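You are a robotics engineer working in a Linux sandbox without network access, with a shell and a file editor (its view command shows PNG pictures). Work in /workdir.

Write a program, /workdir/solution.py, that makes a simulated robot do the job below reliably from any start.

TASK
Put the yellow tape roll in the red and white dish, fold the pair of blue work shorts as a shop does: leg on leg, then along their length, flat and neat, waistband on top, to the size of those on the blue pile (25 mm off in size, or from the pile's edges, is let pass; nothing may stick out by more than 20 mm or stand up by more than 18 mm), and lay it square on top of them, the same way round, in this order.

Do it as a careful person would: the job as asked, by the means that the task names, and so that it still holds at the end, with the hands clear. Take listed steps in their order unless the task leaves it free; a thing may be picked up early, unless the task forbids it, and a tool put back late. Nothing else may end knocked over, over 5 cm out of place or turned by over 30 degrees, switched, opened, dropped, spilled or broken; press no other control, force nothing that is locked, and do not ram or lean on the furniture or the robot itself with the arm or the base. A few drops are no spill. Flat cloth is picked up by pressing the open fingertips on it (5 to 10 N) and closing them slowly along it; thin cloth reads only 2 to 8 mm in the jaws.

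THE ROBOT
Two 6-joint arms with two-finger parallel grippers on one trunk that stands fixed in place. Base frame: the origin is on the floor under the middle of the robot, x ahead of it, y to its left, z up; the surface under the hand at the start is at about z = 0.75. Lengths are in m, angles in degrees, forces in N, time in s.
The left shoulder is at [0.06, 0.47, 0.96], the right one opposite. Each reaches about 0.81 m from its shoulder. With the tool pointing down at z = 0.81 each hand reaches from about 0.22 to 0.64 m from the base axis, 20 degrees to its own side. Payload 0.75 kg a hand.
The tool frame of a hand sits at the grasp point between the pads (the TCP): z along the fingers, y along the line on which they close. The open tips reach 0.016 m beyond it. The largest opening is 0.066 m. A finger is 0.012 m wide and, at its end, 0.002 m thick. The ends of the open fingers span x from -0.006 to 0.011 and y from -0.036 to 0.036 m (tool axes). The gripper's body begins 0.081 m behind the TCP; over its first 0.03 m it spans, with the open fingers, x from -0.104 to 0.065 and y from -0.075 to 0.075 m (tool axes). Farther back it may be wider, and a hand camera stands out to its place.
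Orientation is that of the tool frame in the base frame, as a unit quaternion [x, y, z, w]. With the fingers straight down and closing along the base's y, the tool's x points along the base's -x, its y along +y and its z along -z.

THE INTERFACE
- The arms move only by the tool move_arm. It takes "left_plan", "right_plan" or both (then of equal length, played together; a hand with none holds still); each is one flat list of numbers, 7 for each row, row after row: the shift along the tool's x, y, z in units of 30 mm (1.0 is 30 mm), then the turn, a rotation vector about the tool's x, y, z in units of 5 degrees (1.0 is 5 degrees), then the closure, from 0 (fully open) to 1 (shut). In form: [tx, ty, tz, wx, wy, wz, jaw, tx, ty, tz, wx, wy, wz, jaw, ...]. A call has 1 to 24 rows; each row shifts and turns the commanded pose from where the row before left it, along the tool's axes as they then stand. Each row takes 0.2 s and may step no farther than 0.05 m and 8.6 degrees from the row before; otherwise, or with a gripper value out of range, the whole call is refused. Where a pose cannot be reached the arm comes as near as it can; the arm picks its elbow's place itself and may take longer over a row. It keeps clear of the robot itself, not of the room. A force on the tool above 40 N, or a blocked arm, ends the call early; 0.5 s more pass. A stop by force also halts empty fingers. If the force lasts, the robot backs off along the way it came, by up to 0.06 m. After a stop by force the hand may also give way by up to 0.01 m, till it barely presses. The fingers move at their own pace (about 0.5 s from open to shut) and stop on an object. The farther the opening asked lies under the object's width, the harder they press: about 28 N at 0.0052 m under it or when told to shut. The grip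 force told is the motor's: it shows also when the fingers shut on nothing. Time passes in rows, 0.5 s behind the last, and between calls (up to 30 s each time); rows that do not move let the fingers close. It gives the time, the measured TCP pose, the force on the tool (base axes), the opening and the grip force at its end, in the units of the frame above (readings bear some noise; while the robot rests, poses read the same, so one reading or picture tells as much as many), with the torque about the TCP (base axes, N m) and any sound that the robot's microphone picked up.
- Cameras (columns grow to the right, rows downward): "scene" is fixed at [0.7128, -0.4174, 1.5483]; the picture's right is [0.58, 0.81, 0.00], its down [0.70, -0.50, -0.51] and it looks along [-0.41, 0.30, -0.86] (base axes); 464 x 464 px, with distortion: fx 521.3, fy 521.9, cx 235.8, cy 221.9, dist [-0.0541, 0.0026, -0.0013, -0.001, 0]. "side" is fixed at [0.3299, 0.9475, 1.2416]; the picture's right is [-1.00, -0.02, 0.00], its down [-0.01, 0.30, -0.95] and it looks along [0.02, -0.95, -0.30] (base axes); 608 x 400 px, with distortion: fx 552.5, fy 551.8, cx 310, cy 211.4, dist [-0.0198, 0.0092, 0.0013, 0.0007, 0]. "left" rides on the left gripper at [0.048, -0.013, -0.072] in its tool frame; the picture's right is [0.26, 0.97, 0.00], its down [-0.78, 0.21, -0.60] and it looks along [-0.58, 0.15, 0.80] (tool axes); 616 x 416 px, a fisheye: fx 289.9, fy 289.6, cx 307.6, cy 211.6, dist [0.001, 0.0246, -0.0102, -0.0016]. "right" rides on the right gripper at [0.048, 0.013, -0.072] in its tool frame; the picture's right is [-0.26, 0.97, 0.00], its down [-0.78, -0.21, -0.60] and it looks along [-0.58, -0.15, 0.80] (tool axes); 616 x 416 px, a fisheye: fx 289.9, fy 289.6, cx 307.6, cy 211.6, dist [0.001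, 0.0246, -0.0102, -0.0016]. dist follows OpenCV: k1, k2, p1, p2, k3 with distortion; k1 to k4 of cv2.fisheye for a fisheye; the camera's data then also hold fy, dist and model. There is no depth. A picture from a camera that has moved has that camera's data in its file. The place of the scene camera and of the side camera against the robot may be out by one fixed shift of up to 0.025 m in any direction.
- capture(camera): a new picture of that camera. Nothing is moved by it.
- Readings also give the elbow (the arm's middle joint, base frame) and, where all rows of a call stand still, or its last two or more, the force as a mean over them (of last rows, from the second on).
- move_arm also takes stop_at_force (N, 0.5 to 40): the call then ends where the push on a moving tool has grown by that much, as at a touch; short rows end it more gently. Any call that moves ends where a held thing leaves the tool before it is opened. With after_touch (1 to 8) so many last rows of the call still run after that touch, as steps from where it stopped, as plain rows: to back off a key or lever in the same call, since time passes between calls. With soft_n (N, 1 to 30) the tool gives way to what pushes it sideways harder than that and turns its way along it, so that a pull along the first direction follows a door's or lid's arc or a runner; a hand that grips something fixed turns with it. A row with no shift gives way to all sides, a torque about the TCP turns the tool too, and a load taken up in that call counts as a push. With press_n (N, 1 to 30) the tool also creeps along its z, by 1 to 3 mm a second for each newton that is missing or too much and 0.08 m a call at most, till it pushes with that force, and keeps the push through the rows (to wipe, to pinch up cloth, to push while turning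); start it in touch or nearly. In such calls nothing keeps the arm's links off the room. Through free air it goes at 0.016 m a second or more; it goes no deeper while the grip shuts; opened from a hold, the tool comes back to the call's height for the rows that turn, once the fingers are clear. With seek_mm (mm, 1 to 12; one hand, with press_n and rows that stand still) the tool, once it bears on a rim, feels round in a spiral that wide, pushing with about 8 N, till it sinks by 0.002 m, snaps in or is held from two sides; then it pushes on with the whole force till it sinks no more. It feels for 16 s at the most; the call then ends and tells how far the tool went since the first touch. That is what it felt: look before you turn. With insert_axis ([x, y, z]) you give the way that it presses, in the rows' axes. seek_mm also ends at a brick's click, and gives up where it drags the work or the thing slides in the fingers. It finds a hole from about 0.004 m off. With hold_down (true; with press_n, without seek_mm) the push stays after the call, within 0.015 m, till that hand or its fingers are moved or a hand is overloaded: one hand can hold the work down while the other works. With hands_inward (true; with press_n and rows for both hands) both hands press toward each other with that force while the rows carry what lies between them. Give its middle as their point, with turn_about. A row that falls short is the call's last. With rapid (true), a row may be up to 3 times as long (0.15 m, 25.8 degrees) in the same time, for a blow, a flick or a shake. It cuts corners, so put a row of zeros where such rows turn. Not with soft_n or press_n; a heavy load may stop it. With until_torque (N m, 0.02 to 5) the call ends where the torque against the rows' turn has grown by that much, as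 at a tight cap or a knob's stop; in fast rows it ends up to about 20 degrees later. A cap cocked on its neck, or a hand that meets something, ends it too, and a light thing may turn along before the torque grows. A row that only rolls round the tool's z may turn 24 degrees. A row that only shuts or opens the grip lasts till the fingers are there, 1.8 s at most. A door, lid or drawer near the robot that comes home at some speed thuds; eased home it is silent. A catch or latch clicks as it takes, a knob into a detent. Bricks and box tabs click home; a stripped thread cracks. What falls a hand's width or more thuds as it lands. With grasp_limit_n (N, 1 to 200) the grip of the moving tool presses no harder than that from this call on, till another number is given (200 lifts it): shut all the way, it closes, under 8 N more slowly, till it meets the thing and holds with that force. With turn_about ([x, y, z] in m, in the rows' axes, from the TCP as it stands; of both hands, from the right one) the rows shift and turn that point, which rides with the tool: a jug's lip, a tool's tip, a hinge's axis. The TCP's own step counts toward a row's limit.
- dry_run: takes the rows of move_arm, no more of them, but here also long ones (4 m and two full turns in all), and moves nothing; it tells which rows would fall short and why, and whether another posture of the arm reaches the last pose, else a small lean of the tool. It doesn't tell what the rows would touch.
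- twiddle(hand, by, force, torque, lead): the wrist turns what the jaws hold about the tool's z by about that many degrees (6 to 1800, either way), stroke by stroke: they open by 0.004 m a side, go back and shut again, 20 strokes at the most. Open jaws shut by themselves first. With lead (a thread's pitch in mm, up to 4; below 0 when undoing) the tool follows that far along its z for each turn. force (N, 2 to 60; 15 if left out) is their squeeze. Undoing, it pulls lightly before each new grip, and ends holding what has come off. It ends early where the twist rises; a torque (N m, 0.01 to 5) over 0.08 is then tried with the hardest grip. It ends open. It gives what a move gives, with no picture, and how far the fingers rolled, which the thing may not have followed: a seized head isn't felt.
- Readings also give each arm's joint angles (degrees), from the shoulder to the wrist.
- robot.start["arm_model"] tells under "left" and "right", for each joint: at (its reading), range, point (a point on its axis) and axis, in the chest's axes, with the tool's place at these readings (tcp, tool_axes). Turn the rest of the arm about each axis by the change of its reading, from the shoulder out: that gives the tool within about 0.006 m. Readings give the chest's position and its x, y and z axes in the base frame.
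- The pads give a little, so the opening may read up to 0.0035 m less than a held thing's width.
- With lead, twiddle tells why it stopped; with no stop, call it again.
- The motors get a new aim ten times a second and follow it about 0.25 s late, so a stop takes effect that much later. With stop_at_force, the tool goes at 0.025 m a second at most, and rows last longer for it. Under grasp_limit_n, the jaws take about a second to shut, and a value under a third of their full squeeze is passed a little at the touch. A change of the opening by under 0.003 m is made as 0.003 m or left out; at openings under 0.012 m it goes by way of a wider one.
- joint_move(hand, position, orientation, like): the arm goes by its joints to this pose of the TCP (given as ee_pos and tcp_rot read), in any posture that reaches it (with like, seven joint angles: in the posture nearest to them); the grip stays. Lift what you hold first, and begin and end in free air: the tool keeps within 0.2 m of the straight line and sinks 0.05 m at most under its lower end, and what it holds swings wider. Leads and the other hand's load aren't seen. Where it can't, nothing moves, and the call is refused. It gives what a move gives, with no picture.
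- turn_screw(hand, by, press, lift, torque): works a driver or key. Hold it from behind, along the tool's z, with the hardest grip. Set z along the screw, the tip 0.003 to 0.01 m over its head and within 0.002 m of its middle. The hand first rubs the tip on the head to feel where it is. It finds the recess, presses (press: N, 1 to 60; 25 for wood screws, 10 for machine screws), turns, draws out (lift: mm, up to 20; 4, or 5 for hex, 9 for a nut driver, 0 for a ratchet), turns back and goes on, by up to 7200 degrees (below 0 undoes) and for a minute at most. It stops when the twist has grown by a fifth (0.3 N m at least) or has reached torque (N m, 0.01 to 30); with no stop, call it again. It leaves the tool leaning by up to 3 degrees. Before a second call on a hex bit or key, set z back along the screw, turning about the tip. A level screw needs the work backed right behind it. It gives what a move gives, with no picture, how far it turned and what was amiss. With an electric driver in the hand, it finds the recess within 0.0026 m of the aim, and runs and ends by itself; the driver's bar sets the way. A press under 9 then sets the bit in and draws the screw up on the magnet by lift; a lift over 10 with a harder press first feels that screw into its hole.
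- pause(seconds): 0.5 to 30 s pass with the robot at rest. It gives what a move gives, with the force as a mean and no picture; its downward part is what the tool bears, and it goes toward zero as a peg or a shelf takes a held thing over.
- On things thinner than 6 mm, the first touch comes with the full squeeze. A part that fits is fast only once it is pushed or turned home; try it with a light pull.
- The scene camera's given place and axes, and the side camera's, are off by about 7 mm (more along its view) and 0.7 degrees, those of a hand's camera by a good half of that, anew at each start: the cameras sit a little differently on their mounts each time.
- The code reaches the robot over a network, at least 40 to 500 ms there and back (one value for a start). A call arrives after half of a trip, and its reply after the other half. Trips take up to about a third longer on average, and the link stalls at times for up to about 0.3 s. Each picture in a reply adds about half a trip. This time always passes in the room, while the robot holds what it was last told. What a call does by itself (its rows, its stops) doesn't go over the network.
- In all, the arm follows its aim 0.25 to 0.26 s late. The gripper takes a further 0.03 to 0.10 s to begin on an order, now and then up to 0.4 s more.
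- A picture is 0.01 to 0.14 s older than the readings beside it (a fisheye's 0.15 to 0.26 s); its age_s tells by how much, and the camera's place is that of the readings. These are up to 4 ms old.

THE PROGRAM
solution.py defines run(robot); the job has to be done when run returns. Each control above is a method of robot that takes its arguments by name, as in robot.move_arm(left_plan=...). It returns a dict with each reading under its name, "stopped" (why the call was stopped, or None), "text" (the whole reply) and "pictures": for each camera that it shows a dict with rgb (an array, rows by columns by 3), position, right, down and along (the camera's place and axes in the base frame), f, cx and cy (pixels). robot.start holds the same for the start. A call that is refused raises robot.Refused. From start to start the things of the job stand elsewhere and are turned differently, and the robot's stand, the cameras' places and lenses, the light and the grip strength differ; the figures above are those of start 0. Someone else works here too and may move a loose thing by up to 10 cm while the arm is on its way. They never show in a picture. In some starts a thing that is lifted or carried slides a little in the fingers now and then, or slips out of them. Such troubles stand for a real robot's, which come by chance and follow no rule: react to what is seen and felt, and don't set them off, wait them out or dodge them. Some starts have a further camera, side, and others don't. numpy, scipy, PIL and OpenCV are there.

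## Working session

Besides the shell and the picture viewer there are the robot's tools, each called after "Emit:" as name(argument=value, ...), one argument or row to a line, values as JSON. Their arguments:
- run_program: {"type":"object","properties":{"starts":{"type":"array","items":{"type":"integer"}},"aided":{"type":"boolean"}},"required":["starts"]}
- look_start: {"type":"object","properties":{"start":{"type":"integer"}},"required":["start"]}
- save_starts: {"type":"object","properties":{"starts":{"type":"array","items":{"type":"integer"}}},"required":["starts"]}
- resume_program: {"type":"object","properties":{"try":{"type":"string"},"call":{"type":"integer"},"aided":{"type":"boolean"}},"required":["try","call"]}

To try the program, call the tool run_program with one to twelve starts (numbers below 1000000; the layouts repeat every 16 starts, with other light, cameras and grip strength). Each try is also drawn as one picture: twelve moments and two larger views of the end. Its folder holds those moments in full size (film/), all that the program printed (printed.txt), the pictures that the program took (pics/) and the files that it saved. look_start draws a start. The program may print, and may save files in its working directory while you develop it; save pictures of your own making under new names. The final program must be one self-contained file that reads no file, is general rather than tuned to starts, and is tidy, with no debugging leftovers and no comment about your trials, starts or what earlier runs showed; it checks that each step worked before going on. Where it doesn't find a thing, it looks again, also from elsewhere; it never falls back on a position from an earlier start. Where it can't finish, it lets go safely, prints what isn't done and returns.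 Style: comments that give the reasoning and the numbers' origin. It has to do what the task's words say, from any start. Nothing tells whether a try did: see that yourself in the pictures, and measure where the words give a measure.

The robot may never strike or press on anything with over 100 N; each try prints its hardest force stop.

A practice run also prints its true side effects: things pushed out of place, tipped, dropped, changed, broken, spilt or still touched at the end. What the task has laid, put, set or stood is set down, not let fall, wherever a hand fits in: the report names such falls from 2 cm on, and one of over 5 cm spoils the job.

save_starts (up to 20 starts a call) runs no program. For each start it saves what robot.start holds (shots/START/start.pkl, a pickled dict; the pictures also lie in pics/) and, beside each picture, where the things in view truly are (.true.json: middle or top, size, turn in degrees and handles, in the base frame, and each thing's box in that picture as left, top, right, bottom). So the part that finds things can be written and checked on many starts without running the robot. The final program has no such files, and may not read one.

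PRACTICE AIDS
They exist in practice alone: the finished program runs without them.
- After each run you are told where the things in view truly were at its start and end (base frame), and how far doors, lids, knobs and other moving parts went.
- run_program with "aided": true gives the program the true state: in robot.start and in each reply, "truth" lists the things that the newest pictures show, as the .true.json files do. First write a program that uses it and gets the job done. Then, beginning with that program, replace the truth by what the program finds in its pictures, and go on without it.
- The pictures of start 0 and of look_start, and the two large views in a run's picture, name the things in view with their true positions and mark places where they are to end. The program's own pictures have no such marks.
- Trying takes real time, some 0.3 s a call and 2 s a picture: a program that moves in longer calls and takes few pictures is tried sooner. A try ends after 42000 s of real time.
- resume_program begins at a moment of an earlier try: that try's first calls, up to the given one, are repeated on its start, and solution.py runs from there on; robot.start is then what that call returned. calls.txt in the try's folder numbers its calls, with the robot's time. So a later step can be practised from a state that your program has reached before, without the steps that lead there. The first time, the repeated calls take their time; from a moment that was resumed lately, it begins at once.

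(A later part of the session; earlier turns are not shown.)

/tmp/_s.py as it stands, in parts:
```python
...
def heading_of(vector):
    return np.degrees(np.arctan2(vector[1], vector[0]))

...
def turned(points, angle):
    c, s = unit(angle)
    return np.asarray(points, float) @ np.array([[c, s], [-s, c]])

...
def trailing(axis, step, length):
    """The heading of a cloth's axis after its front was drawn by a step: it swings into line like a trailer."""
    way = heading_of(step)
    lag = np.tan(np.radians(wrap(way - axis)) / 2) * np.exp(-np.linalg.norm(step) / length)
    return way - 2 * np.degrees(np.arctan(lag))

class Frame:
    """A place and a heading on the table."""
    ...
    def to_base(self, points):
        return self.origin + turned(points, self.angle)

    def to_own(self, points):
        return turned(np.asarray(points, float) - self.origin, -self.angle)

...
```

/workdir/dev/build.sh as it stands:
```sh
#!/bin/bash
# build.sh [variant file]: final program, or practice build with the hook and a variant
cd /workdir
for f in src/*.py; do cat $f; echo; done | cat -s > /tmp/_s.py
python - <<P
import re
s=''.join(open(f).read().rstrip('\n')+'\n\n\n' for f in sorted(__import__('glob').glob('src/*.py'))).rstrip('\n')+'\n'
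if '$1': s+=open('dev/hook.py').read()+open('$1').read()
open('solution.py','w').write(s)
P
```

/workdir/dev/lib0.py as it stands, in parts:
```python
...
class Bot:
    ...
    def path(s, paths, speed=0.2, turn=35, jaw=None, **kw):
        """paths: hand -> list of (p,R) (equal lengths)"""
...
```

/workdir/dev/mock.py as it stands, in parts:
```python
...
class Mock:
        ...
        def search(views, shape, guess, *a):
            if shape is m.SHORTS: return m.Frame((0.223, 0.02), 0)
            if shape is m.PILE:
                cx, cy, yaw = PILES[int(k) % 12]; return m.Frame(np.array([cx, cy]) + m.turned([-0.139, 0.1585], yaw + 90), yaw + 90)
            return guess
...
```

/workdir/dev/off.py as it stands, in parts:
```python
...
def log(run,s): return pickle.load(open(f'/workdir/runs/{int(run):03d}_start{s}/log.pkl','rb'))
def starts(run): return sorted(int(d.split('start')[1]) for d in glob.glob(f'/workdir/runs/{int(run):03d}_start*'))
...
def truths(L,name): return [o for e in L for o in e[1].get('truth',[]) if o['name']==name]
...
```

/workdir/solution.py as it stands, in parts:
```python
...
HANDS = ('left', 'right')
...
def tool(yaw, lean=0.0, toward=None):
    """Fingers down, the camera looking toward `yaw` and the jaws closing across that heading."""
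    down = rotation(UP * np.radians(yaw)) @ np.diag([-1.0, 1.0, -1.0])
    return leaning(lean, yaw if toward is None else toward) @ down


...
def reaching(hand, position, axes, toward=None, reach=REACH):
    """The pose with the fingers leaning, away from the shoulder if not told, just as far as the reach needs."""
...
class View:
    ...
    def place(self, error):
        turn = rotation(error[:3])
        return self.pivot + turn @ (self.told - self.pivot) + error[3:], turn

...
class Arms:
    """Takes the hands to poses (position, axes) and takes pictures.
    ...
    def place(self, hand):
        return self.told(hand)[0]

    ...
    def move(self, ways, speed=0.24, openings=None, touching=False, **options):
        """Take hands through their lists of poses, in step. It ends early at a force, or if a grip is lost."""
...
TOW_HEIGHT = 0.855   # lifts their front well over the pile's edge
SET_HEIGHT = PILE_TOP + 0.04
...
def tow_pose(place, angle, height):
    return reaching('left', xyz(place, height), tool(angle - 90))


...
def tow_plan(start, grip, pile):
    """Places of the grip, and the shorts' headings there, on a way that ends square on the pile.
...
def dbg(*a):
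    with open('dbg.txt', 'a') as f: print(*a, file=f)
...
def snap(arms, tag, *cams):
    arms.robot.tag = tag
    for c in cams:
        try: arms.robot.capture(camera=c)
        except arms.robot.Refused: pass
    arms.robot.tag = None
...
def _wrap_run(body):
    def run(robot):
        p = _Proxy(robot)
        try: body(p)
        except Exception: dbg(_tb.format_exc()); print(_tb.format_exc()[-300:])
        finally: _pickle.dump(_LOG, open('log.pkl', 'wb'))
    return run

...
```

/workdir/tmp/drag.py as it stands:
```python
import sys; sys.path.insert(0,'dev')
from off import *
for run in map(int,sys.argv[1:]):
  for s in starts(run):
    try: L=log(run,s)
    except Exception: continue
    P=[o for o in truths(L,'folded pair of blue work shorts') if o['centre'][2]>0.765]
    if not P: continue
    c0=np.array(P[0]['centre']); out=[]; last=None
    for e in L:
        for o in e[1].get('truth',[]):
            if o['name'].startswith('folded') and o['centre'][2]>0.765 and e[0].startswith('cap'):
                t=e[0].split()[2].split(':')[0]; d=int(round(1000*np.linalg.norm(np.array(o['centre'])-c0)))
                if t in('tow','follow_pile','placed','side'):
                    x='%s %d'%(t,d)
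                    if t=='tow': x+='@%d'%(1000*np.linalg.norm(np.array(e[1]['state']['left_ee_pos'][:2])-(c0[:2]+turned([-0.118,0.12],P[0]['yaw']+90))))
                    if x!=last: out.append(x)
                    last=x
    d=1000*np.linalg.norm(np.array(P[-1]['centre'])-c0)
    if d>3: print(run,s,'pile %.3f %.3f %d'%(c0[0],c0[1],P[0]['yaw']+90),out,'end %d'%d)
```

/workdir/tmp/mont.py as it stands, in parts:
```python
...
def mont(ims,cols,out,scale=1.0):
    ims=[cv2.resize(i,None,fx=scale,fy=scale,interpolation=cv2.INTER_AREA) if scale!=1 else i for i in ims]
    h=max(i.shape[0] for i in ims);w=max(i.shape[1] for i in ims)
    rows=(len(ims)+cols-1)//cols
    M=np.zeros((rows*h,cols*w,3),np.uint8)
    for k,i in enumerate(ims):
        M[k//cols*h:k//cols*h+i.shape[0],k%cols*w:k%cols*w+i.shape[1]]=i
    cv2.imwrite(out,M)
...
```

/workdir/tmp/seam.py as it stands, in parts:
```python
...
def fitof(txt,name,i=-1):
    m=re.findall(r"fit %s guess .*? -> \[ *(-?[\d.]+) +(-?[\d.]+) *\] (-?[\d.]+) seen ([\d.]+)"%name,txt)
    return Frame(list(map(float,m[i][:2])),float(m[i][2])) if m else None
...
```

```bash
cd /workdir; for r in 017 018 019 021; do for d in runs/${r}_start*; do ls $d/pics | grep -q side && echo -n "$(basename $d) "; done; echo; done; python tmp/drag.py 16 17 18 19 21; cat dev/off.py; ls runs/021_start65 runs/021_start65/pics | head -60
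```

```text
017_start20 017_start21 017_start22 017_start23 017_start24 017_start25 017_start26 017_start27 017_start28 017_start29 017_start30 017_start31 
018_start32 018_start33 018_start34 018_start35 018_start36 018_start37 018_start38 018_start39 018_start40 018_start41 018_start42 018_start43 
019_start44 019_start45 019_start46 019_start47 019_start48 019_start49 019_start50 019_start51 019_start52 019_start53 019_start54 019_start57 
021_start55 021_start56 021_start58 021_start59 021_start60 021_start61 021_start62 021_start63 021_start64 021_start65 021_start66 021_start73 
16 4 pile 0.386 0.521 1 ['placed 6'] end 5
17 24 pile 0.421 0.521 -1 ['tow 0@354', 'tow 0@218', 'tow 0@144', 'tow 12@93', 'tow 23@20', 'placed 23'] end 22
17 29 pile 0.385 0.527 2 ['tow 0@350', 'tow 0@210', 'tow 19@131', 'tow 19@85', 'tow 19@13', 'placed 19'] end 18
17 31 pile 0.442 0.519 5 ['tow 0@350', 'tow 1@210', 'tow 4@135', 'tow 6@85', 'tow 6@14', 'placed 6'] end 5
18 39 pile 0.353 0.547 1 ['placed 28', 'side 28'] end 27
18 42 pile 0.463 0.519 0 ['placed 6', 'side 5'] end 5
19 45 pile 0.385 0.527 2 ['follow_pile 4', 'placed 4'] end 3
19 48 pile 0.358 0.531 2 ['follow_pile 22', 'placed 22'] end 22
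19 50 pile 0.372 0.513 4 ['follow_pile 22', 'placed 22'] end 22
21 55 pile 0.353 0.547 1 ['follow_pile 15', 'placed 16'] end 14
21 60 pile 0.376 0.515 0 ['follow_pile 34', 'placed 34'] end 34
21 63 pile 0.442 0.519 5 ['follow_pile 16', 'placed 16'] end 16
21 64 pile 0.358 0.531 2 ['follow_pile 21', 'placed 21'] end 20
21 65 pile 0.389 0.516 0 ['follow_pile 64', 'placed 64'] end 64
21 66 pile 0.372 0.513 4 ['follow_pile 4', 'placed 4'] end 3
"""offline helpers: load the program's vision on logged pictures"""
import sys,pickle,glob,json,numpy as np,cv2,time
exec(open('/workdir/src/a_base.py').read()+open('/workdir/src/b_vision.py').read())
np.set_printoptions(precision=1,suppress=True,linewidth=200)
def log(run,s): return pickle.load(open(f'/workdir/runs/{int(run):03d}_start{s}/log.pkl','rb'))
def starts(run): return sorted(int(d.split('start')[1]) for d in glob.glob(f'/workdir/runs/{int(run):03d}_start*'))
def entry(L,cam,tag): return [e for e in L if e[0]==f'cap {cam} {tag}'][-1]
def view(L,cam,tag,error=np.zeros(6),sd=4.0):
    r=entry(L,cam,tag)[1]; st=r['state']
    if cam in HANDS: return View(cam,r['pictures'][cam],error,[np.radians(sd)]*3+[0.004]*3,(np.array(st[cam+'_ee_pos']),Rotation.from_quat(st[cam+'_tcp_rot']).as_matrix()),st[cam+'_gripper_width'])
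    return View(cam,r['pictures'][cam],error,[np.radians(0.8)]*3+[0.015]*3)
def truths(L,name): return [o for e in L for o in e[1].get('truth',[]) if o['name']==name]
def pile_truth(L):
    o=max(truths(L,'folded pair of blue work shorts'),key=lambda o:o['centre'][2]); a=o['yaw_deg' if 'yaw_deg' in o else [k for k in o if 'turn' in k or 'yaw' in k][0]]+90
    return Frame(np.array(o['centre'][:2])+turned([-0.139,0.1585],a),a)
runs/021_start65:
calls.txt
dbg.txt
film
film.png
log.pkl
pics
printed.txt
solution.py

runs/021_start65/pics:
000_left.json
000_left.png
000_right.json
000_right.png
000_scene.json
000_scene.png
000_side.json
000_side.png
002_left.json
002_left.png
003_right.json
003_right.png
004_scene.json
004_scene.png
006_right.json
006_right.png
007_right.json
007_right.png
009_right.json
009_right.png
012_right.json
012_right.png
019_right.json
019_right.png
025_right.json
025_right.png
026_right.json
026_right.png
029_left.json
029_left.png
030_right.json
030_right.png
031_scene.json
031_scene.png
040_left.json
040_left.png
051_right.json
051_right.png
062_scene.json
062_scene.png
068_left.json
068_left.png
095_left.json
095_left.png
097_left.json
097_left.png
098_right.json
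098_right.png
099_scene.json
```

```bash
cd /workdir; cat > tmp/drag2.py <<'E'
import sys; sys.path.insert(0,'dev')
from off import *
rows=[]
for run in map(int,sys.argv[1:]):
  for s in starts(run):
    try: L=log(run,s)
    except Exception: continue
    P=[o for o in truths(L,'folded pair of blue work shorts') if o['centre'][2]>0.765]
    if not P: continue
    c0=np.array(P[0]['centre']); a0=P[0]['yaw']+90
    f=Frame(c0[:2]+turned([-0.139,0.1585],a0),a0)
    d=turned(np.array(P[-1]['centre'])[:2]-c0[:2],-a0)*1000
    mv=[e[1]['left_ee_pos'] for e in L if e[0].startswith('move draw_onto_pile')]
    b=f.to_own(mv[0][:2])*1000 if mv else np.zeros(2)
    rows.append((round(c0[0],3),round(c0[1],3),a0,run,s,d,P[-1]['yaw']-P[0]['yaw'],b))
last=None
for r in sorted(rows,key=lambda r:r[:5]):
    if r[:2]!=last: print('\n%.3f %.3f %2d'%r[:3],end=': ')
    last=r[:2]
    print('%d/%d'%r[3:5], ('(%d,%d,%.0f)'%(*r[5],r[6]) if np.linalg.norm(r[5])>2 else '0'), ('b%d,%d'%tuple(r[7]) if r[3]>=19 else ''),end=' | ')
E
python tmp/drag2.py 16 17 18 19 21; python - <<'E'
import sys; sys.path.insert(0,'/workdir/dev')
from off import *
L=log(21,65)
for o in truths(L,'folded pair of blue work shorts')[:2]+truths(L,'pair of blue work shorts')[-1:]: print(o)
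print({o['name'] for e in L for o in e[1].get('truth',[])})
E
```

```text
0.353 0.547  1: 16/7 0  | 17/23 0  | 18/39 (-19,19,2)  | 21/55 (-11,9,2) b285,-241 | 
0.358 0.531  2: 16/0 0  | 18/32 0  | 19/48 (-18,12,2) b284,-249 | 21/64 (-17,10,3) b291,-239 | 
0.362 0.538  1: 19/57 0 b286,-252 | 
0.362 0.539  1: 16/9 0  | 17/25 0  | 18/41 0  | 21/73 0 b286,-246 | 
0.364 0.530  6: 16/5 0  | 17/21 0  | 18/37 0  | 19/53 0 b286,-238 | 
0.372 0.513  4: 16/2 0  | 18/34 0  | 19/50 (-18,13,4) b301,-239 | 21/66 (-2,2,1) b315,-230 | 
0.373 0.540  1: 16/6 0  | 17/22 0  | 18/38 0  | 19/54 0 b282,-244 | 
0.376 0.515  0: 17/28 0  | 19/44 0 b292,-248 | 21/60 (-29,18,5) b301,-238 | 
0.385 0.527  2: 17/29 (-14,11,3)  | 19/45 (-2,2,0) b290,-245 | 21/61 0 b299,-232 | 
0.386 0.521  1: 16/4 (-4,3,1)  | 17/20 0  | 18/36 0  | 19/52 0 b291,-243 | 
0.389 0.516  0: 16/1 0  | 18/33 0  | 19/49 0 b298,-245 | 21/65 (-56,30,11) b304,-241 | 
0.395 0.512  3: 16/3 0  | 18/35 0  | 19/51 0 b300,-239 | 
0.421 0.521 -1: 16/8 0  | 17/24 (-18,13,2)  | 18/40 0  | 21/56 0 b314,-231 | 
0.442 0.519  5: 17/31 (-3,4,1)  | 19/47 0 b306,-223 | 21/63 (-13,9,3) b316,-211 | 
0.454 0.536 -4: 16/11 0  | 17/27 0  | 18/43 0  | 21/59 0 b303,-228 | 
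0.463 0.519  0: 18/42 (-3,4,1)  | 
0.463 0.520  0: 16/10 0  | 17/26 0  | 21/58 0 b307,-217 | 
0.489 0.530  6: 19/46 0 b308,-207 | 
0.490 0.530  6: 17/30 0  | 21/62 0 b257,-228 | {'name': 'folded pair of blue work shorts', 'centre': [0.389, 0.516, 0.774], 'size': [0.317, 0.278, 0.016], 'yaw': -90.0, 'tilt': 0, 'foot_top_z': [0.766, 0.782]}
{'name': 'folded pair of blue work shorts', 'centre': [0.383, 0.51, 0.758], 'size': [0.317, 0.278, 0.016], 'yaw': -93.0, 'tilt': 0, 'foot_top_z': [0.75, 0.766]}
{'name': 'pair of blue work shorts', 'centre': [0.374, 0.54, 0.788], 'corners': [[0.471, 0.397, 0.77], [0.525, 0.665, 0.775], [0.251, 0.669, 0.796], [0.252, 0.4, 0.797]], 'top_z': 0.811, 'own_corners': [[0.438, 0.368, 0.766], [0.471, 0.397, 0.77], [0.526, 0.479, 0.766], [0.516, 0.47, 0.78]], 'lies_open': 0.31, 'neck': [0.528, 0.662, 0.783]}
{'folded pair of blue work shorts', 'red and white dish', 'pocket dish', 'pair of blue work shorts', 'yellow tape roll'}
```

```bash
cd /workdir; sed -n 1,75p tmp/src_016/f_pile.py; grep -n "LAID\|FOLD_GRIPS =\|LAY_DOWN =" tmp/src_016/e_fold.py | head; grep -h "draw_onto\|tow" runs/016_start1/dbg.txt | cut -c1-150
```

```text
# ---------------------------------------------------------------- onto the pile
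# Only the left hand gets to the pile. Hanging from one hand the shorts would fall into pleats, so
# they are drawn there by their lifted corner and steered like a trailer, while the right hand watches.

TOW_POINT = np.array([0.028, FOLD_GRIPS['left']])   # the pinch holds the first 28 mm upright
TOW_AXIS = 134       # from the middle of the cloth's friction to that point
TOW_LENGTH = 0.234   # from that point to where a sideways pull turns the cloth about
TOW_HEIGHT = 0.83
WATCHING = (np.array([0.37, -0.06, 1.08]), tool(88, 15))


def tow_plan(grip, angle, pile):
    """Places of the grip, and the shorts' headings there, on a way that ends square on the pile.

    The point that they turn about runs along their axis, so its way is a curve between two headings.
    Of many such curves the best ends square and never has the hand pull much across the axis.
    """
    share = np.linspace(0, 1, 41)[:, None]
    middle = FOLDED[:-1].mean(0)
    start = grip - TOW_LENGTH * unit(angle + TOW_AXIS)
    best_cost, best = np.inf, None
    for askew in np.arange(-20, 20.1, 1):
        final = pile.angle + askew + TOW_AXIS
        end = pile.to_base(middle + turned(TOW_POINT - middle, askew)) - TOW_LENGTH * unit(final)
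        for out, home in np.linalg.norm(end - start) * np.mgrid[0.2:0.6:0.1, 0.2:0.6:0.1].reshape(2, -1).T:
            legs = [out * unit(angle + TOW_AXIS), None, home * unit(final)]
            legs[1] = end - start - legs[0] - legs[2]
            # A cubic Bezier curve and its direction.
            rear = start + (1 - (1 - share) ** 3) * legs[0] + (3 - 2 * share) * share ** 2 * legs[1] + share ** 3 * legs[2]
            axes = heading_of(((1 - share) ** 2 * legs[0] + 2 * share * (1 - share) * legs[1] + share ** 2 * legs[2]).T)
            places = rear + TOW_LENGTH * unit(axes).T
            across = np.abs(wrap(heading_of(np.diff(places, axis=0).T) - axes[1:])).max()
            cost = (askew / 2) ** 2 + (across / 58) ** 12
            if cost < best_cost:
                best_cost, best = cost, (places, wrap(axes - TOW_AXIS))
    return best


def tow_pose(place, angle, height):
    return reaching('left', xyz(place, height), tool(angle - 90))


def watch_tow(arms, angle):
    """The shorts' heading as the right camera shows it, or the reckoned one if too little is seen."""
    guess = Frame(arms.place('left')[:2] - turned(TOW_POINT, angle), angle)
    found, seen = fit_shape([arms.look('right')], TRAILING_SIDES, guess, slack=(0.012, 12), first=0.04)
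    return found.angle if seen > 0.2 else angle


def draw_onto_pile(arms, pile):
    arms.move({'left': [tow_pose(arms.place('left'), LAID.angle, TOW_HEIGHT)], 'right': [WATCHING]},
              openings={'right': OPEN})
    view = arms.look('right')
    if fit_shape([view], PILE, pile, slack=(0.003, 0.5))[1] > 0.3:
        arms.learn(view)
    angle, remaining = LAID.angle, np.inf
    while remaining > 0:
        angle = watch_tow(arms, angle)
        places, angles = tow_plan(arms.place('left')[:2], angle, pile)
        run = np.r_[0, np.cumsum(np.linalg.norm(np.diff(places, axis=0), axis=1))]
        # Nearer than 0.12 m to the end, the shorts' edges can't be told from the pile's.
        stretch = run[-1] if run[-1] < 0.2 else min(0.16, run[-1] - 0.12)
        marks = np.linspace(0, stretch, int(stretch / 0.024) + 2)[1:]
        places, angles = np.c_[[np.interp(marks, run, values) for values in places.T]].T, np.interp(marks, run, angles)
        arms.move({'left': [tow_pose(*step, TOW_HEIGHT) for step in zip(places, angles)]}, speed=0.15)
        if not holds_cloth(arms, ['left']):
            raise Failed('the shorts slipped out of the fingers')
        angle, remaining = angles[-1], run[-1] - stretch
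    down = tow_pose(places[-1], angle, PILE_TOP + 0.04)
    arms.move({'left': [down]}, speed=0.1)
    arms.settle({'left': down})
    arms.grip({'left': 0.033})
    arms.move({'left': [tow_pose(places[-1] + back * unit(angle), angle, height)
                        for back, height in ((-0.01, PILE_TOP + 0.085), (0.03, PILE_TOP + 0.18))]})

179:FOLD_GRIPS = {'left': -0.04, 'right': -0.25}   # v of each grip
181:LAID = Frame((0.42, 0.27), -45)                # as near to the pile as the right hand can lay it
182:LAY_DOWN = ((0.27, 1.04), (0.22, 0.99), (0.15, 0.94), (0.025, 0.815), (0.0, 0.795))   # u and z of the grips
212:    lifted, hung = strip.to_base((CROSS + 0.09, 0)), LAID.to_base((LAY_DOWN[0][0], 0))
214:    stages += [fold_poses(Frame(lifted + share * (hung - lifted), strip.angle + share * (LAID.angle - strip.angle)), 0, top)
217:    stages = [fold_poses(LAID, u, height) for u, height in LAY_DOWN[1:]]
222:    arms.move({'right': [fold_poses(LAID, u, height)['right'] for u, height in ((-0.01, 0.835), (0.03, 0.93))]})
114 t=149.8(3657) draw_onto_pile:1041 move L n=5 p=[0.475 0.167 0.825] d=[1 0 0] F=[ 2 -1  3] w=0.0080 g=0  
114 t=149.8(3657) draw_onto_pile:1041 move R n=5 p=[ 0.368 -0.058  1.085] d=[-2  2  5] F=[-1 -1 -5] w=0.0656 g=0  
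115 cap right draw_onto_pile:1043 corners [[0.37, 0.058, 0.751], [0.316, -0.048, 0.751], [0.422, -0.145, 0.753], [0.647, 0.011, 0.762]] top 0.844 neck
116 cap right watch_tow:1036 corners [[0.37, 0.058, 0.751], [0.316, -0.048, 0.751], [0.422, -0.145, 0.753], [0.647, 0.011, 0.762]] top 0.844 neck [0.5
117 t=152.2(3714) draw_onto_pile:1055 move L n=7 p=[0.54  0.308 0.824] d=[ 1 -5 -1] F=[11 -4 -2] w=0.0080 g=0  
118 cap right watch_tow:1036 corners [[0.37, 0.058, 0.751], [0.316, -0.048, 0.751], [0.422, -0.145, 0.753], [0.647, 0.011, 0.762]] top 0.843 neck [0.5
119 t=154.4(3721) draw_onto_pile:1055 move L n=7 p=[0.546 0.457 0.822] d=[-1  0 -3] F=[12  0 -4] w=0.0080 g=0  
120 cap right watch_tow:1036 corners [[0.37, 0.058, 0.751], [0.316, -0.048, 0.751], [0.422, -0.145, 0.753], [0.647, 0.011, 0.762]] top 0.843 neck [0.5
121 t=156.6(3729) draw_onto_pile:1055 move L n=7 p=[0.443 0.575 0.824] d=[ 1 -2 -1] F=[ 9  3 -4] w=0.0080 g=0  
122 cap right watch_tow:1036 corners [[0.37, 0.058, 0.751], [0.316, -0.048, 0.751], [0.422, -0.145, 0.753], [0.647, 0.011, 0.762]] top 0.843 neck [0.5
123 t=158.9(3738) draw_onto_pile:1055 move L n=8 p=[0.288 0.638 0.828] d=[3 0 3] F=[ 7  4 -3] w=0.0080 g=0  
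124 t=159.8(3740) draw_onto_pile:1060 move L n=1 p=[0.285 0.638 0.823] d=[0 0 1] F=[3 0 3] w=0.0080 g=0  
125 t=160.7(3743) draw_onto_pile:1062 grip L n=1 p=[0.284 0.638 0.822] d=[-1  0 -1] F=[3 2 2] w=0.0330 g=0  
126 t=162.3(3748) draw_onto_pile:1063 move L n=5 p=[0.308 0.64  0.957] d=[-7  2 -5] F=[ 1  1 -5] w=0.0330 g=0  
== draw_onto_pile
```

```bash
cd /workdir; cat tmp/mont.py | head -30; ls runs/021_start65/film; cat tmp/seam.py
```

```text
import sys,cv2,numpy as np
def mont(ims,cols,out,scale=1.0):
    ims=[cv2.resize(i,None,fx=scale,fy=scale,interpolation=cv2.INTER_AREA) if scale!=1 else i for i in ims]
    h=max(i.shape[0] for i in ims);w=max(i.shape[1] for i in ims)
    rows=(len(ims)+cols-1)//cols
    M=np.zeros((rows*h,cols*w,3),np.uint8)
    for k,i in enumerate(ims):
        M[k//cols*h:k//cols*h+i.shape[0],k%cols*w:k%cols*w+i.shape[1]]=i
    cv2.imwrite(out,M)
if __name__=='__main__':
    out=sys.argv[1];cols=int(sys.argv[2]);sc=float(sys.argv[3])
    mont([cv2.imread(f) for f in sys.argv[4:]],cols,out,sc)
00_0s.png
01_16s.png
02_29s.png
03_48s.png
04_69s.png
05_83s.png
06_96s.png
07_113s.png
08_134s.png
09_152s.png
10_180s.png
11_202s.png
import sys,re; sys.path.insert(0,'dev'); sys.path.insert(0,'tmp')
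from off import *
from mont import mont
def fitof(txt,name,i=-1):
    m=re.findall(r"fit %s guess .*? -> \[ *(-?[\d.]+) +(-?[\d.]+) *\] (-?[\d.]+) seen ([\d.]+)"%name,txt)
    return Frame(list(map(float,m[i][:2])),float(m[i][2])) if m else None
fr=lambda o:Frame(np.array(o['centre'][:2])+turned([-0.139,0.1585],o['yaw']+90),o['yaw']+90)
def hv(run,s,e):
    r=e[1]; st=r['state']; cam=e[0].split()[1]
    pose=(np.array(st[cam+'_ee_pos']),Rotation.from_quat(st[cam+'_tcp_rot']).as_matrix())
    v=View(cam,r['pictures'][cam],np.r_[r['twist'][0],0,0,0],np.r_[r['twist'][1],[0.003]*3],pose,st[cam+'_gripper_width'])
    m=re.search(r"mounts (.*)",open(f'runs/{int(run):03d}_start{s}/dbg.txt').read())
    if m and eval(m.group(1))[cam]: v.told+=pose[1]@np.median(eval(m.group(1))[cam],0)/1000
    return v
def grid(view,frame,us,vs,z):
    U,V=np.meshgrid(us,vs); P=frame.to_base(np.stack([U,V],-1)); c,t=view.place(view.error)
    Z=np.broadcast_to(z,U.shape)
    return view.pixels((np.concatenate([P,Z[...,None]],-1)-c)@t).astype(np.float32)
if __name__=='__main__':
    run=int(sys.argv[1]); ims=[]
    for s in starts(run):
        L=log(run,s); txt=open(f'runs/{run:03d}_start{s}/dbg.txt').read()
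        es=[e for e in L if re.match('cap left '+sys.argv[2],e[0])]
        if not es: continue
        e=es[-1]; v=hv(run,s,e); p=fitof(txt,'PILE')
        us=np.arange(-0.06,0.34,0.001); vs=np.arange(0.05,-0.13,-0.001)
        px=grid(v,p,us,vs,0.788)
        im=cv2.remap(cv2.cvtColor(np.asarray(e[1]['pictures']['left']['rgb']),cv2.COLOR_RGB2BGR),px[...,0],px[...,1],cv2.INTER_CUBIC)
        im=np.clip(im*(170/np.percentile(im[...,0],90)),0,255).astype(np.uint8)
        Q=lambda q:(int((q[0]+0.06)*1000),int((0.05-q[1])*1000))
        o=[o for o in e[1]['truth'] if o['name'].startswith('pair')][0]
        cv2.circle(im,Q(p.to_own(o['neck'][:2])),3,(0,0,255),-1); cv2.circle(im,Q(p.to_own(v.pivot[:2])),3,(0,255,0),-1)
        t=fr([o for o in e[1]['truth'] if o['name'].startswith('folded') and o['centre'][2]>0.77][0])
        for q in ((0,0),(0.139,0),(0.278,0)): cv2.circle(im,Q(p.to_own(t.to_base(q))),2,(0,255,255),-1)
        cv2.putText(im,str(s),(5,20),0,0.6,(0,255,255),2); ims.append(im)
    mont(ims,3,'tmp/a.png',1.3)
```

```bash
cd /workdir; cat > dev/mkres.py <<'E'
"""mkres.py run start body.py -> dev/res.py : resume variant from the find_grip capture"""
import sys,re; sys.path.insert(0,'/workdir/dev'); sys.path.insert(0,'/workdir/tmp')
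from off import *
from seam import fitof
run,s=int(sys.argv[1]),int(sys.argv[2]); L=log(run,s); txt=open(f'/workdir/runs/{run:03d}_start{s}/dbg.txt').read()
tw={h:[e[1]['twist'] for e in L if e[0].startswith('cap '+h)][-1] for h in HANDS}
pl={h:[e[1]['state'][h+'_ee_pos'] for e in L if e[0].startswith('cap '+h)][-1] for h in HANDS}
m=eval(re.search(r"mounts (.*)",txt).group(1)); p=fitof(txt,'PILE')
grip=re.search(r"== find_grip \[ *(\S+) +(\S+) *\]",txt).groups()
call=re.search(r"(\d+) cap left find_grip",txt).group(1)
l=lambda a:np.round(a,4).tolist()
out=f'''
def _resume(robot):
    robot.start = dict(robot.start, pictures={{}})
    arms = Arms(robot)
    arms.twists = {{h: [tuple(map(np.array, t))] for h, t in { {h:(l(pl[h]),l(tw[h][0]),l(tw[h][1])) for h in HANDS} }.items()}}
    arms.mounts = {{h: [np.array(x) / 1000 for x in v] for h, v in {m}.items()}}
    arms.opening['left'] = 0.0
    return arms, Frame({l(p.origin)}, {p.angle}), np.array([{grip[0]}, {grip[1]}])
def _report(arms, tag):
    snap(arms, tag, 'right')
    o = _T.get('folded pair of blue work shorts'); print(tag, np.round(arms.place('left'), 3), 'pile', o and (o['centre'][:2], o['yaw']))
'''
open('/workdir/dev/res.py','w').write(out+open(sys.argv[3]).read()+'\nrun = _wrap_run(_body)\n')
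print('call',call)
E
cat > dev/t1.py <<'E'
def _body(robot):
    arms, pile, grip = _resume(robot)
    arms.move({'right': [reaching('right', (0.5, -0.05, 1.0), tool(95)), reaching('right', (0.63, -0.03, 0.87), tool(100))]})
    places, angles = tow_plan(arms.place('left')[:2], grip, pile)
    heights = np.interp(range(len(places)), [len(places) - 4, len(places) - 1], [TOW_HEIGHT, SET_HEIGHT])
    poses = [tow_pose(*step) for step in zip(places, angles, heights)]
    _report(arms, 'tow')
    for a, b in ((0, 4), (4, 7), (7, 10), (10, 12), (12, 14), (14, 16), (16, 18), (18, 21)):
        arms.move({'left': poses[a:b]}, speed=0.15)
        _report(arms, 'tow'); snap(arms, 'tow', 'left')
E
python dev/mkres.py 21 65 dev/t1.py && dev/build.sh dev/res.py && python -c "import ast;ast.parse(open('solution.py').read())"; head -12 dev/res.py | cut -c1-250
```

```text
call 101

def _resume(robot):
    robot.start = dict(robot.start, pictures={})
    arms = Arms(robot)
    arms.twists = {h: [tuple(map(np.array, t))] for h, t in {'left': ([0.3993, 0.6191, 1.1024], [0.0492, 0.0023, -0.05], [0.0108, 0.0169, 0.0135]), 'right': ([0.419, -0.1013, 1.0644], [0.0724, -0.0047, 0.0907], [0.0132, 0.0147, 0.0176])}.items()}
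    arms.mounts = {h: [np.array(x) / 1000 for x in v] for h, v in {'left': [[2.8, -1.9, -3.3], [2.6, -2.9, -2.9], [5.3, -2.3, -2.9]], 'right': [[4.7, -0.2, -2.0], [4.6, -0.5, -1.8], [4.4, -0.1, -2.9]]}.items()}
    arms.opening['left'] = 0.0
    return arms, Frame([0.259, 0.67], -0.4), np.array([0.021, -0.04])
def _report(arms, tag):
    snap(arms, tag, 'right')
    o = _T.get('folded pair of blue work shorts'); print(tag, np.round(arms.place('left'), 3), 'pile', o and (o['centre'][:2], o['yaw']))
def _body(robot):
```

Emit:
resume_program(
  try="021_start65",
  call=101,
  aided=true,
)

```text
start 65: the program ran to its end; ended at 165 s after 26 calls; force stops 0; side effects: work shorts is still touched; picture: runs/022_start65/film.png
truly, at the start (base frame, m): yellow tape roll middle [0.492, -0.317, 0.759], turned -62.0 degrees; pocket dish top [0.304, -0.387, 0.758], turned -103.0 degrees; pair of blue work shorts middle [0.461, 0.02, 0.753], its own corners (two of the hem, then the upper outer ends) [[0.223, 0.337, 0.756], [0.223, -0.297, 0.756], [0.703, -0.178, 0.757], [0.702, 0.215, 0.761]], the middle of its top edge [0.703, 0.02, 0.752], 100% lying open; red and white dish middle [0.304, -0.387, 0.767], turned -103.0 degrees
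truly, at the end (base frame, m): yellow tape roll middle [0.302, -0.388, 0.767], turned -62.0 degrees; pocket dish top [0.304, -0.387, 0.758], turned -103.0 degrees; pair of blue work shorts middle [0.376, 0.537, 0.792], its own corners (two of the hem, then the upper outer ends) [[0.439, 0.364, 0.78], [0.471, 0.391, 0.783], [0.529, 0.471, 0.786], [0.515, 0.464, 0.799]], the middle of its top edge [0.533, 0.652, 0.807], 31% lying open; folded pair of blue work shorts middle [0.383, 0.52, 0.774], turned -89.0 degrees; folded pair of blue work shorts middle [0.383, 0.511, 0.758], turned -93.0 degrees
tow [0.435 0.279 0.802] pile ([0.389, 0.516], -90.0)
tow [0.494 0.355 0.86 ] pile ([0.389, 0.516], -90.0)
tow [0.557 0.433 0.856] pile ([0.389, 0.516], -90.0)
tow [0.504 0.477 0.857] pile ([0.389, 0.516], -90.0)
tow [0.462 0.505 0.856] pile ([0.383, 0.52], -89.0)
tow [0.421 0.533 0.856] pile ([0.383, 0.52], -89.0)
tow [0.381 0.561 0.855] pile ([0.383, 0.52], -89.0)
tow [0.34  0.587 0.856] pile ([0.383, 0.52], -89.0)
tow [0.281 0.63  0.82 ] pile ([0.383, 0.52], -89.0)
```

```bash
cd /workdir; ls runs/022_start65/pics | head -40; python - <<'E'
import glob,cv2,sys
sys.path.insert(0,'tmp')
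from mont import mont
import numpy as np
fs=sorted(glob.glob('runs/022_start65/pics/*_right.png'))
print(fs)
ims=[cv2.imread(f)[20:260,120:520] for f in fs[-9:]]
mont(ims,3,'tmp/a.png',1.3)
E
```

```text
123_left.json
123_left.png
126_right.json
126_right.png
128_right.json
128_right.png
129_left.json
129_left.png
131_right.json
131_right.png
132_left.json
132_left.png
135_right.json
135_right.png
136_left.json
136_left.png
138_right.json
138_right.png
139_left.json
139_left.png
141_right.json
141_right.png
142_left.json
142_left.png
144_right.json
144_right.png
145_left.json
145_left.png
147_right.json
147_right.png
148_left.json
148_left.png
151_right.json
151_right.png
152_left.json
152_left.png
['runs/022_start65/pics/126_right.png', 'runs/022_start65/pics/128_right.png', 'runs/022_start65/pics/131_right.png', 'runs/022_start65/pics/135_right.png', 'runs/022_start65/pics/138_right.png', 'runs/022_start65/pics/141_right.png', 'runs/022_start65/pics/144_right.png', 'runs/022_start65/pics/147_right.png', 'runs/022_start65/pics/151_right.png']
```

View /workdir/tmp/a.png

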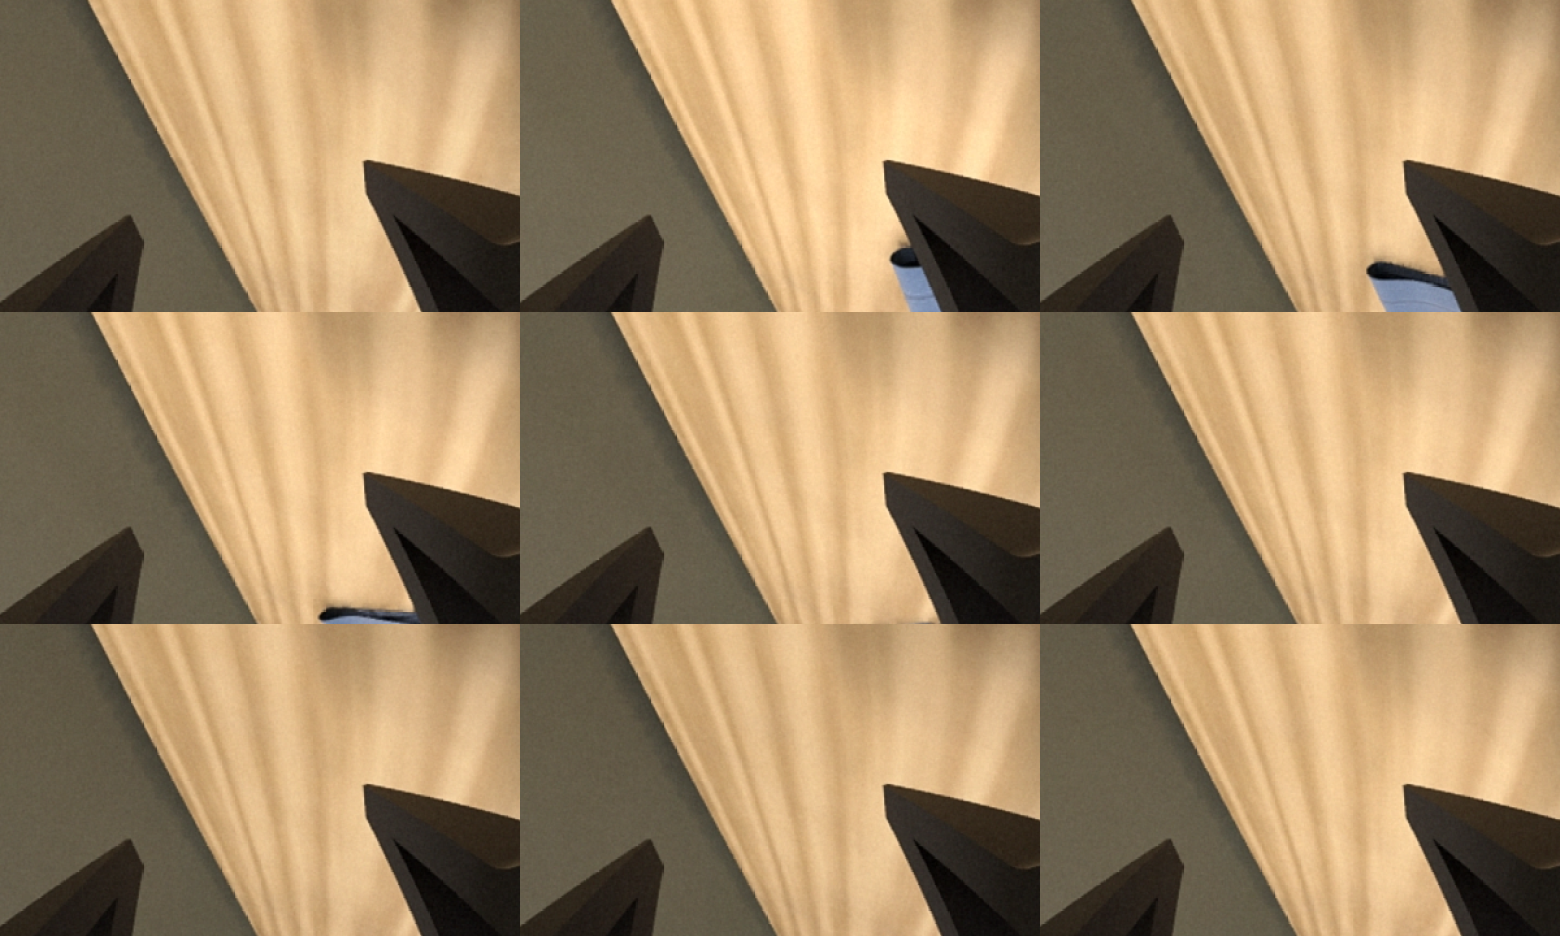

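```bash
cd /workdir; python - <<'E'
import glob,cv2,sys
sys.path.insert(0,'tmp')
from mont import mont
import numpy as np
fs=sorted(glob.glob('runs/022_start65/pics/*_right.png'))
ims=[cv2.resize(cv2.imread(f)[216:416,230:530][::-1,::-1],None,fx=1.7,fy=1.7,interpolation=cv2.INTER_CUBIC) for f in fs[-9:]]
mont(ims,3,'tmp/a.png',1.0)
E
```

```text
(no output)
```

View /workdir/tmp/a.png

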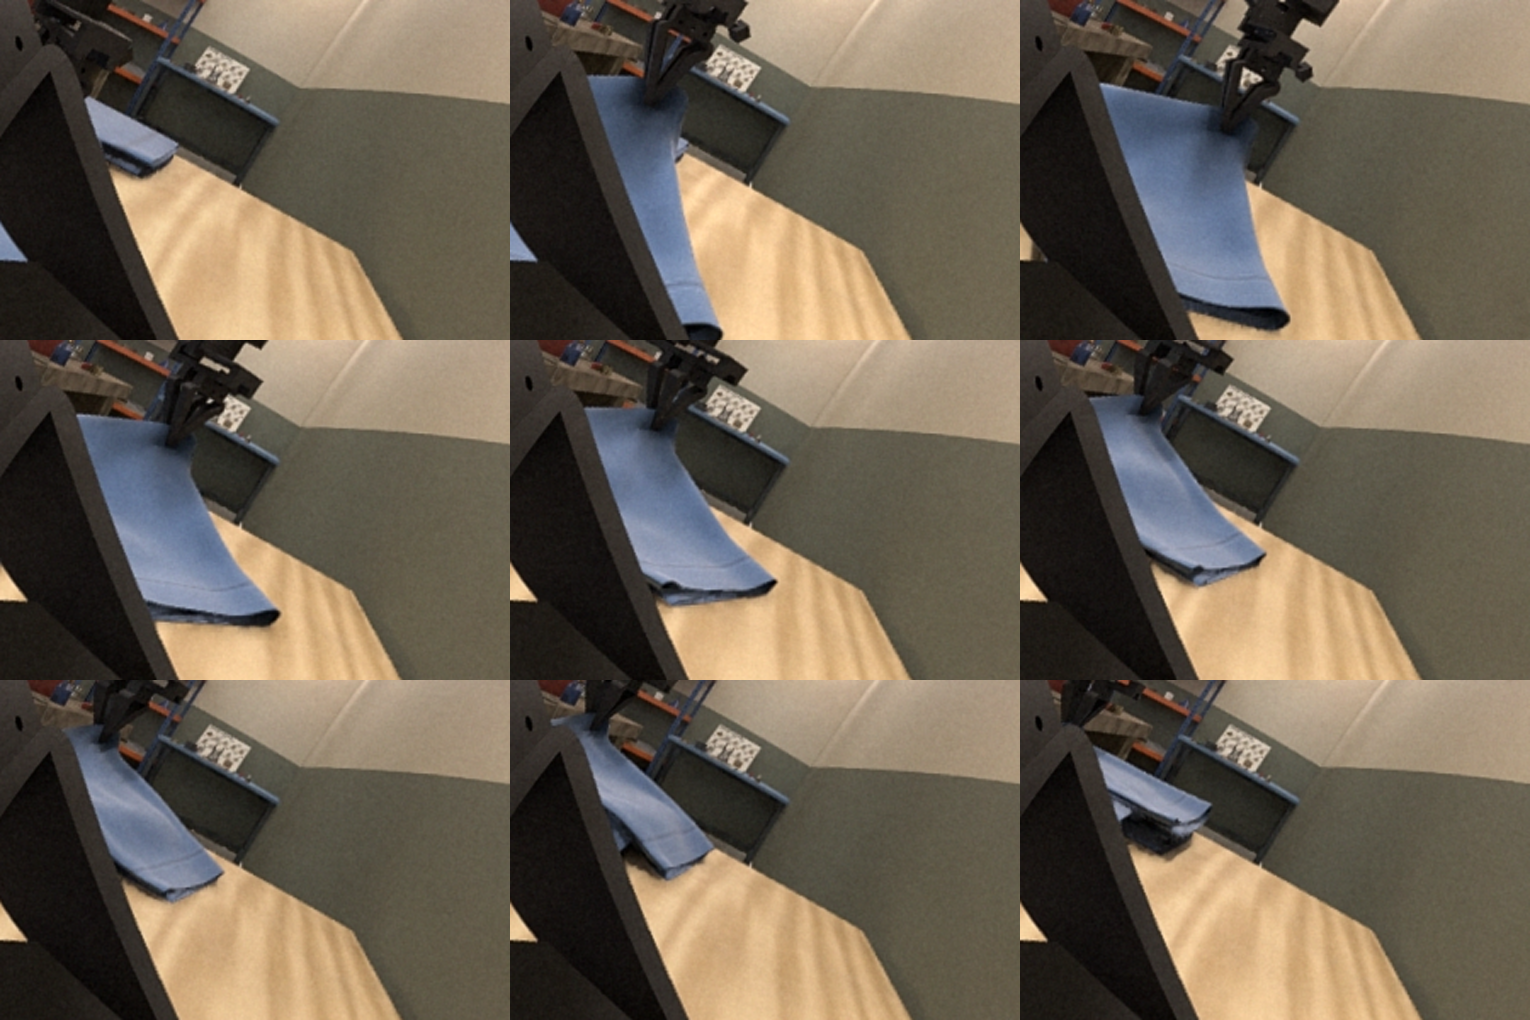

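```bash
cd /workdir; python - <<'E'
import glob,cv2,sys
sys.path.insert(0,'tmp')
from mont import mont
import numpy as np
fs=sorted(glob.glob('runs/022_start65/pics/*_left.png'))
ims=[cv2.imread(f)[::-1,::-1] for f in fs[0:6]]
mont(ims,3,'tmp/a.png',0.85)
E
```

```text
(no output)
```

View /workdir/tmp/a.png

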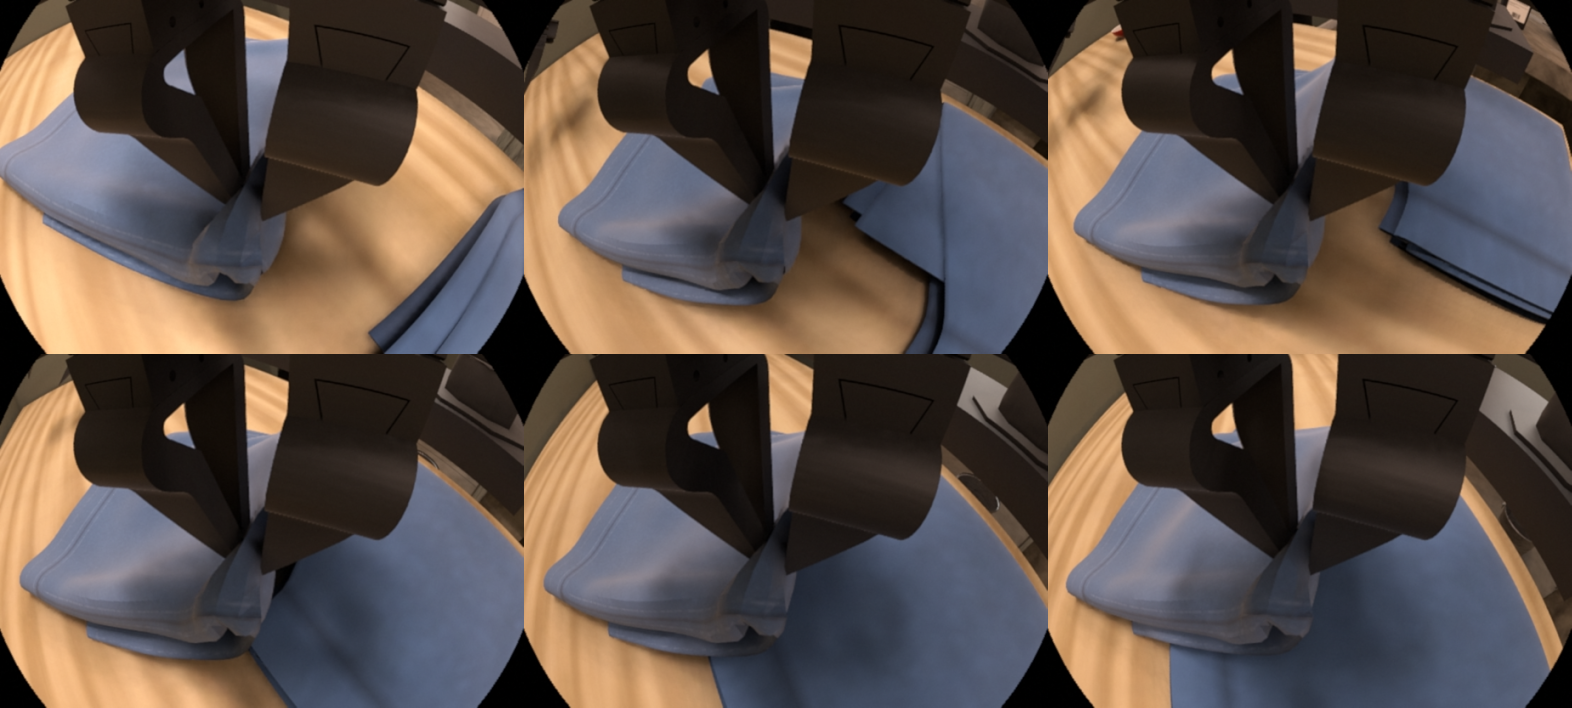

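```bash
cd /workdir; cat > tmp/corner.py <<'E'
import sys; sys.path.insert(0,'dev')
from off import *
MIDDLE=np.array([0.131,-0.155]); grip=np.array([0.021,-0.04])
axis,length=heading_of(grip-MIDDLE),np.linalg.norm(grip-MIDDLE)
def track(way,a0,f):
    pts=np.vstack([np.linspace(a,b,40) for a,b in zip(way[:-1],way[1:])]); ang=[a0]
    for st in np.diff(pts,axis=0): ang.append(trailing(ang[-1]+axis,st,length)-axis if np.linalg.norm(st)>1e-9 else ang[-1])
    c=f.to_base((0.272,-0.196))
    return np.array([turned(c-p,-a)+grip for p,a in zip(pts,ang)]),ang[-1]-f.angle
if __name__=='__main__':
  for run in map(int,sys.argv[1:]):
    out=[]
    for s in starts(run):
        L=log(run,s)
        P=[o for o in truths(L,'folded pair of blue work shorts') if o['centre'][2]>0.765]
        if not P: continue
        c0=np.array(P[0]['centre']); a0=P[0]['yaw']+90; f=Frame(c0[:2]+turned([-0.139,0.1585],a0),a0)
        d=1000*np.linalg.norm(np.array(P[-1]['centre'])-c0)
        ms=[(e[0],e[1]['left_ee_pos'][:2]) for e in L if e[0].startswith('move')]
        idx=[i for i,m in enumerate(ms) if 'draw_onto' in m[0]]
        if not idx: continue
        way=np.array([m[1] for m in ms[idx[0]-1:idx[-1]]])
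        T,_=track(way,-48 if run>=19 else -45,f)
        i=np.argmax(T[:,0]>0); j=T[i:,1].argmax()+i
        out.append((T[j,1],'%d drag %2d enter v %4d  max v %4d at u %3d'%(s,d,T[i,1]*1000,T[j,1]*1000,T[j,0]*1000)))
    print(run); print('\n'.join(o[1] for o in sorted(out)))
E
python tmp/corner.py 16 17 18 19 21
```

```text
16
4 drag  5 enter v  -72  max v  -66 at u  39
2 drag  1 enter v  -73  max v  -65 at u  35
10 drag  0 enter v  -61  max v  -60 at u  12
7 drag  0 enter v  -58  max v  -58 at u  38
5 drag  0 enter v  -62  max v  -58 at u  28
0 drag  0 enter v  -56  max v  -56 at u   1
1 drag  0 enter v  -43  max v  -43 at u   9
9 drag  0 enter v  -43  max v  -43 at u   0
6 drag  0 enter v  -42  max v  -42 at u   3
8 drag  0 enter v  280  max v  281 at u  37
11 drag  0 enter v  309  max v  309 at u  44
17
30 drag  1 enter v  -85  max v  -24 at u  79
31 drag  5 enter v  -37  max v  -15 at u  66
26 drag  0 enter v  -32  max v  -14 at u  63
24 drag 22 enter v  -11  max v   -5 at u  43
27 drag  1 enter v  -11  max v   -4 at u  44
21 drag  0 enter v   -1  max v    2 at u  30
20 drag  0 enter v    0  max v    3 at u  32
29 drag 18 enter v    4  max v    7 at u  30
28 drag  0 enter v    8  max v   10 at u  25
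22 drag  0 enter v   15  max v   16 at u  22
25 drag  0 enter v   17  max v   18 at u  14
23 drag  1 enter v   25  max v   26 at u   8
18
42 drag  5 enter v    4  max v   12 at u  51
40 drag  1 enter v   23  max v   25 at u  30
43 drag  1 enter v   23  max v   26 at u  37
34 drag  0 enter v   25  max v   27 at u  24
35 drag  1 enter v   30  max v   31 at u  20
33 drag  1 enter v   30  max v   31 at u  17
36 drag  1 enter v   35  max v   35 at u  22
37 drag  1 enter v   41  max v   41 at u  20
32 drag  0 enter v   46  max v   46 at u  11
41 drag  0 enter v   51  max v   51 at u   6
38 drag  0 enter v   53  max v   53 at u   2
39 drag 27 enter v   57  max v   57 at u   4
19
46 drag  0 enter v  -70  max v  -24 at u  84
47 drag  0 enter v  -51  max v  -21 at u  68
50 drag 22 enter v  -27  max v  -17 at u  47
51 drag  1 enter v  -28  max v  -17 at u  55
49 drag  0 enter v  -22  max v  -14 at u  46
52 drag  1 enter v  -20  max v  -11 at u  44
53 drag  0 enter v  -19  max v  -11 at u  50
44 drag  0 enter v  -14  max v   -9 at u  40
45 drag  3 enter v  -15  max v   -8 at u  43
54 drag  0 enter v  -11  max v   -6 at u  41
48 drag 22 enter v  -10  max v   -5 at u  38
57 drag  1 enter v   -7  max v   -4 at u  34
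21
62 drag  0 enter v  -42  max v  -36 at u  94
66 drag  3 enter v  -43  max v  -29 at u  51
63 drag 16 enter v  -82  max v  -29 at u  77
56 drag  0 enter v  -43  max v  -28 at u  59
58 drag  1 enter v  -58  max v  -24 at u  70
59 drag  0 enter v  -38  max v  -22 at u  61
61 drag  1 enter v  -32  max v  -20 at u  53
60 drag 34 enter v  -26  max v  -19 at u  49
65 drag 64 enter v  -28  max v  -18 at u  52
64 drag 20 enter v  -20  max v  -14 at u  38
55 drag 14 enter v  -13  max v   -9 at u  43
73 drag  0 enter v  -12  max v   -7 at u  38
```

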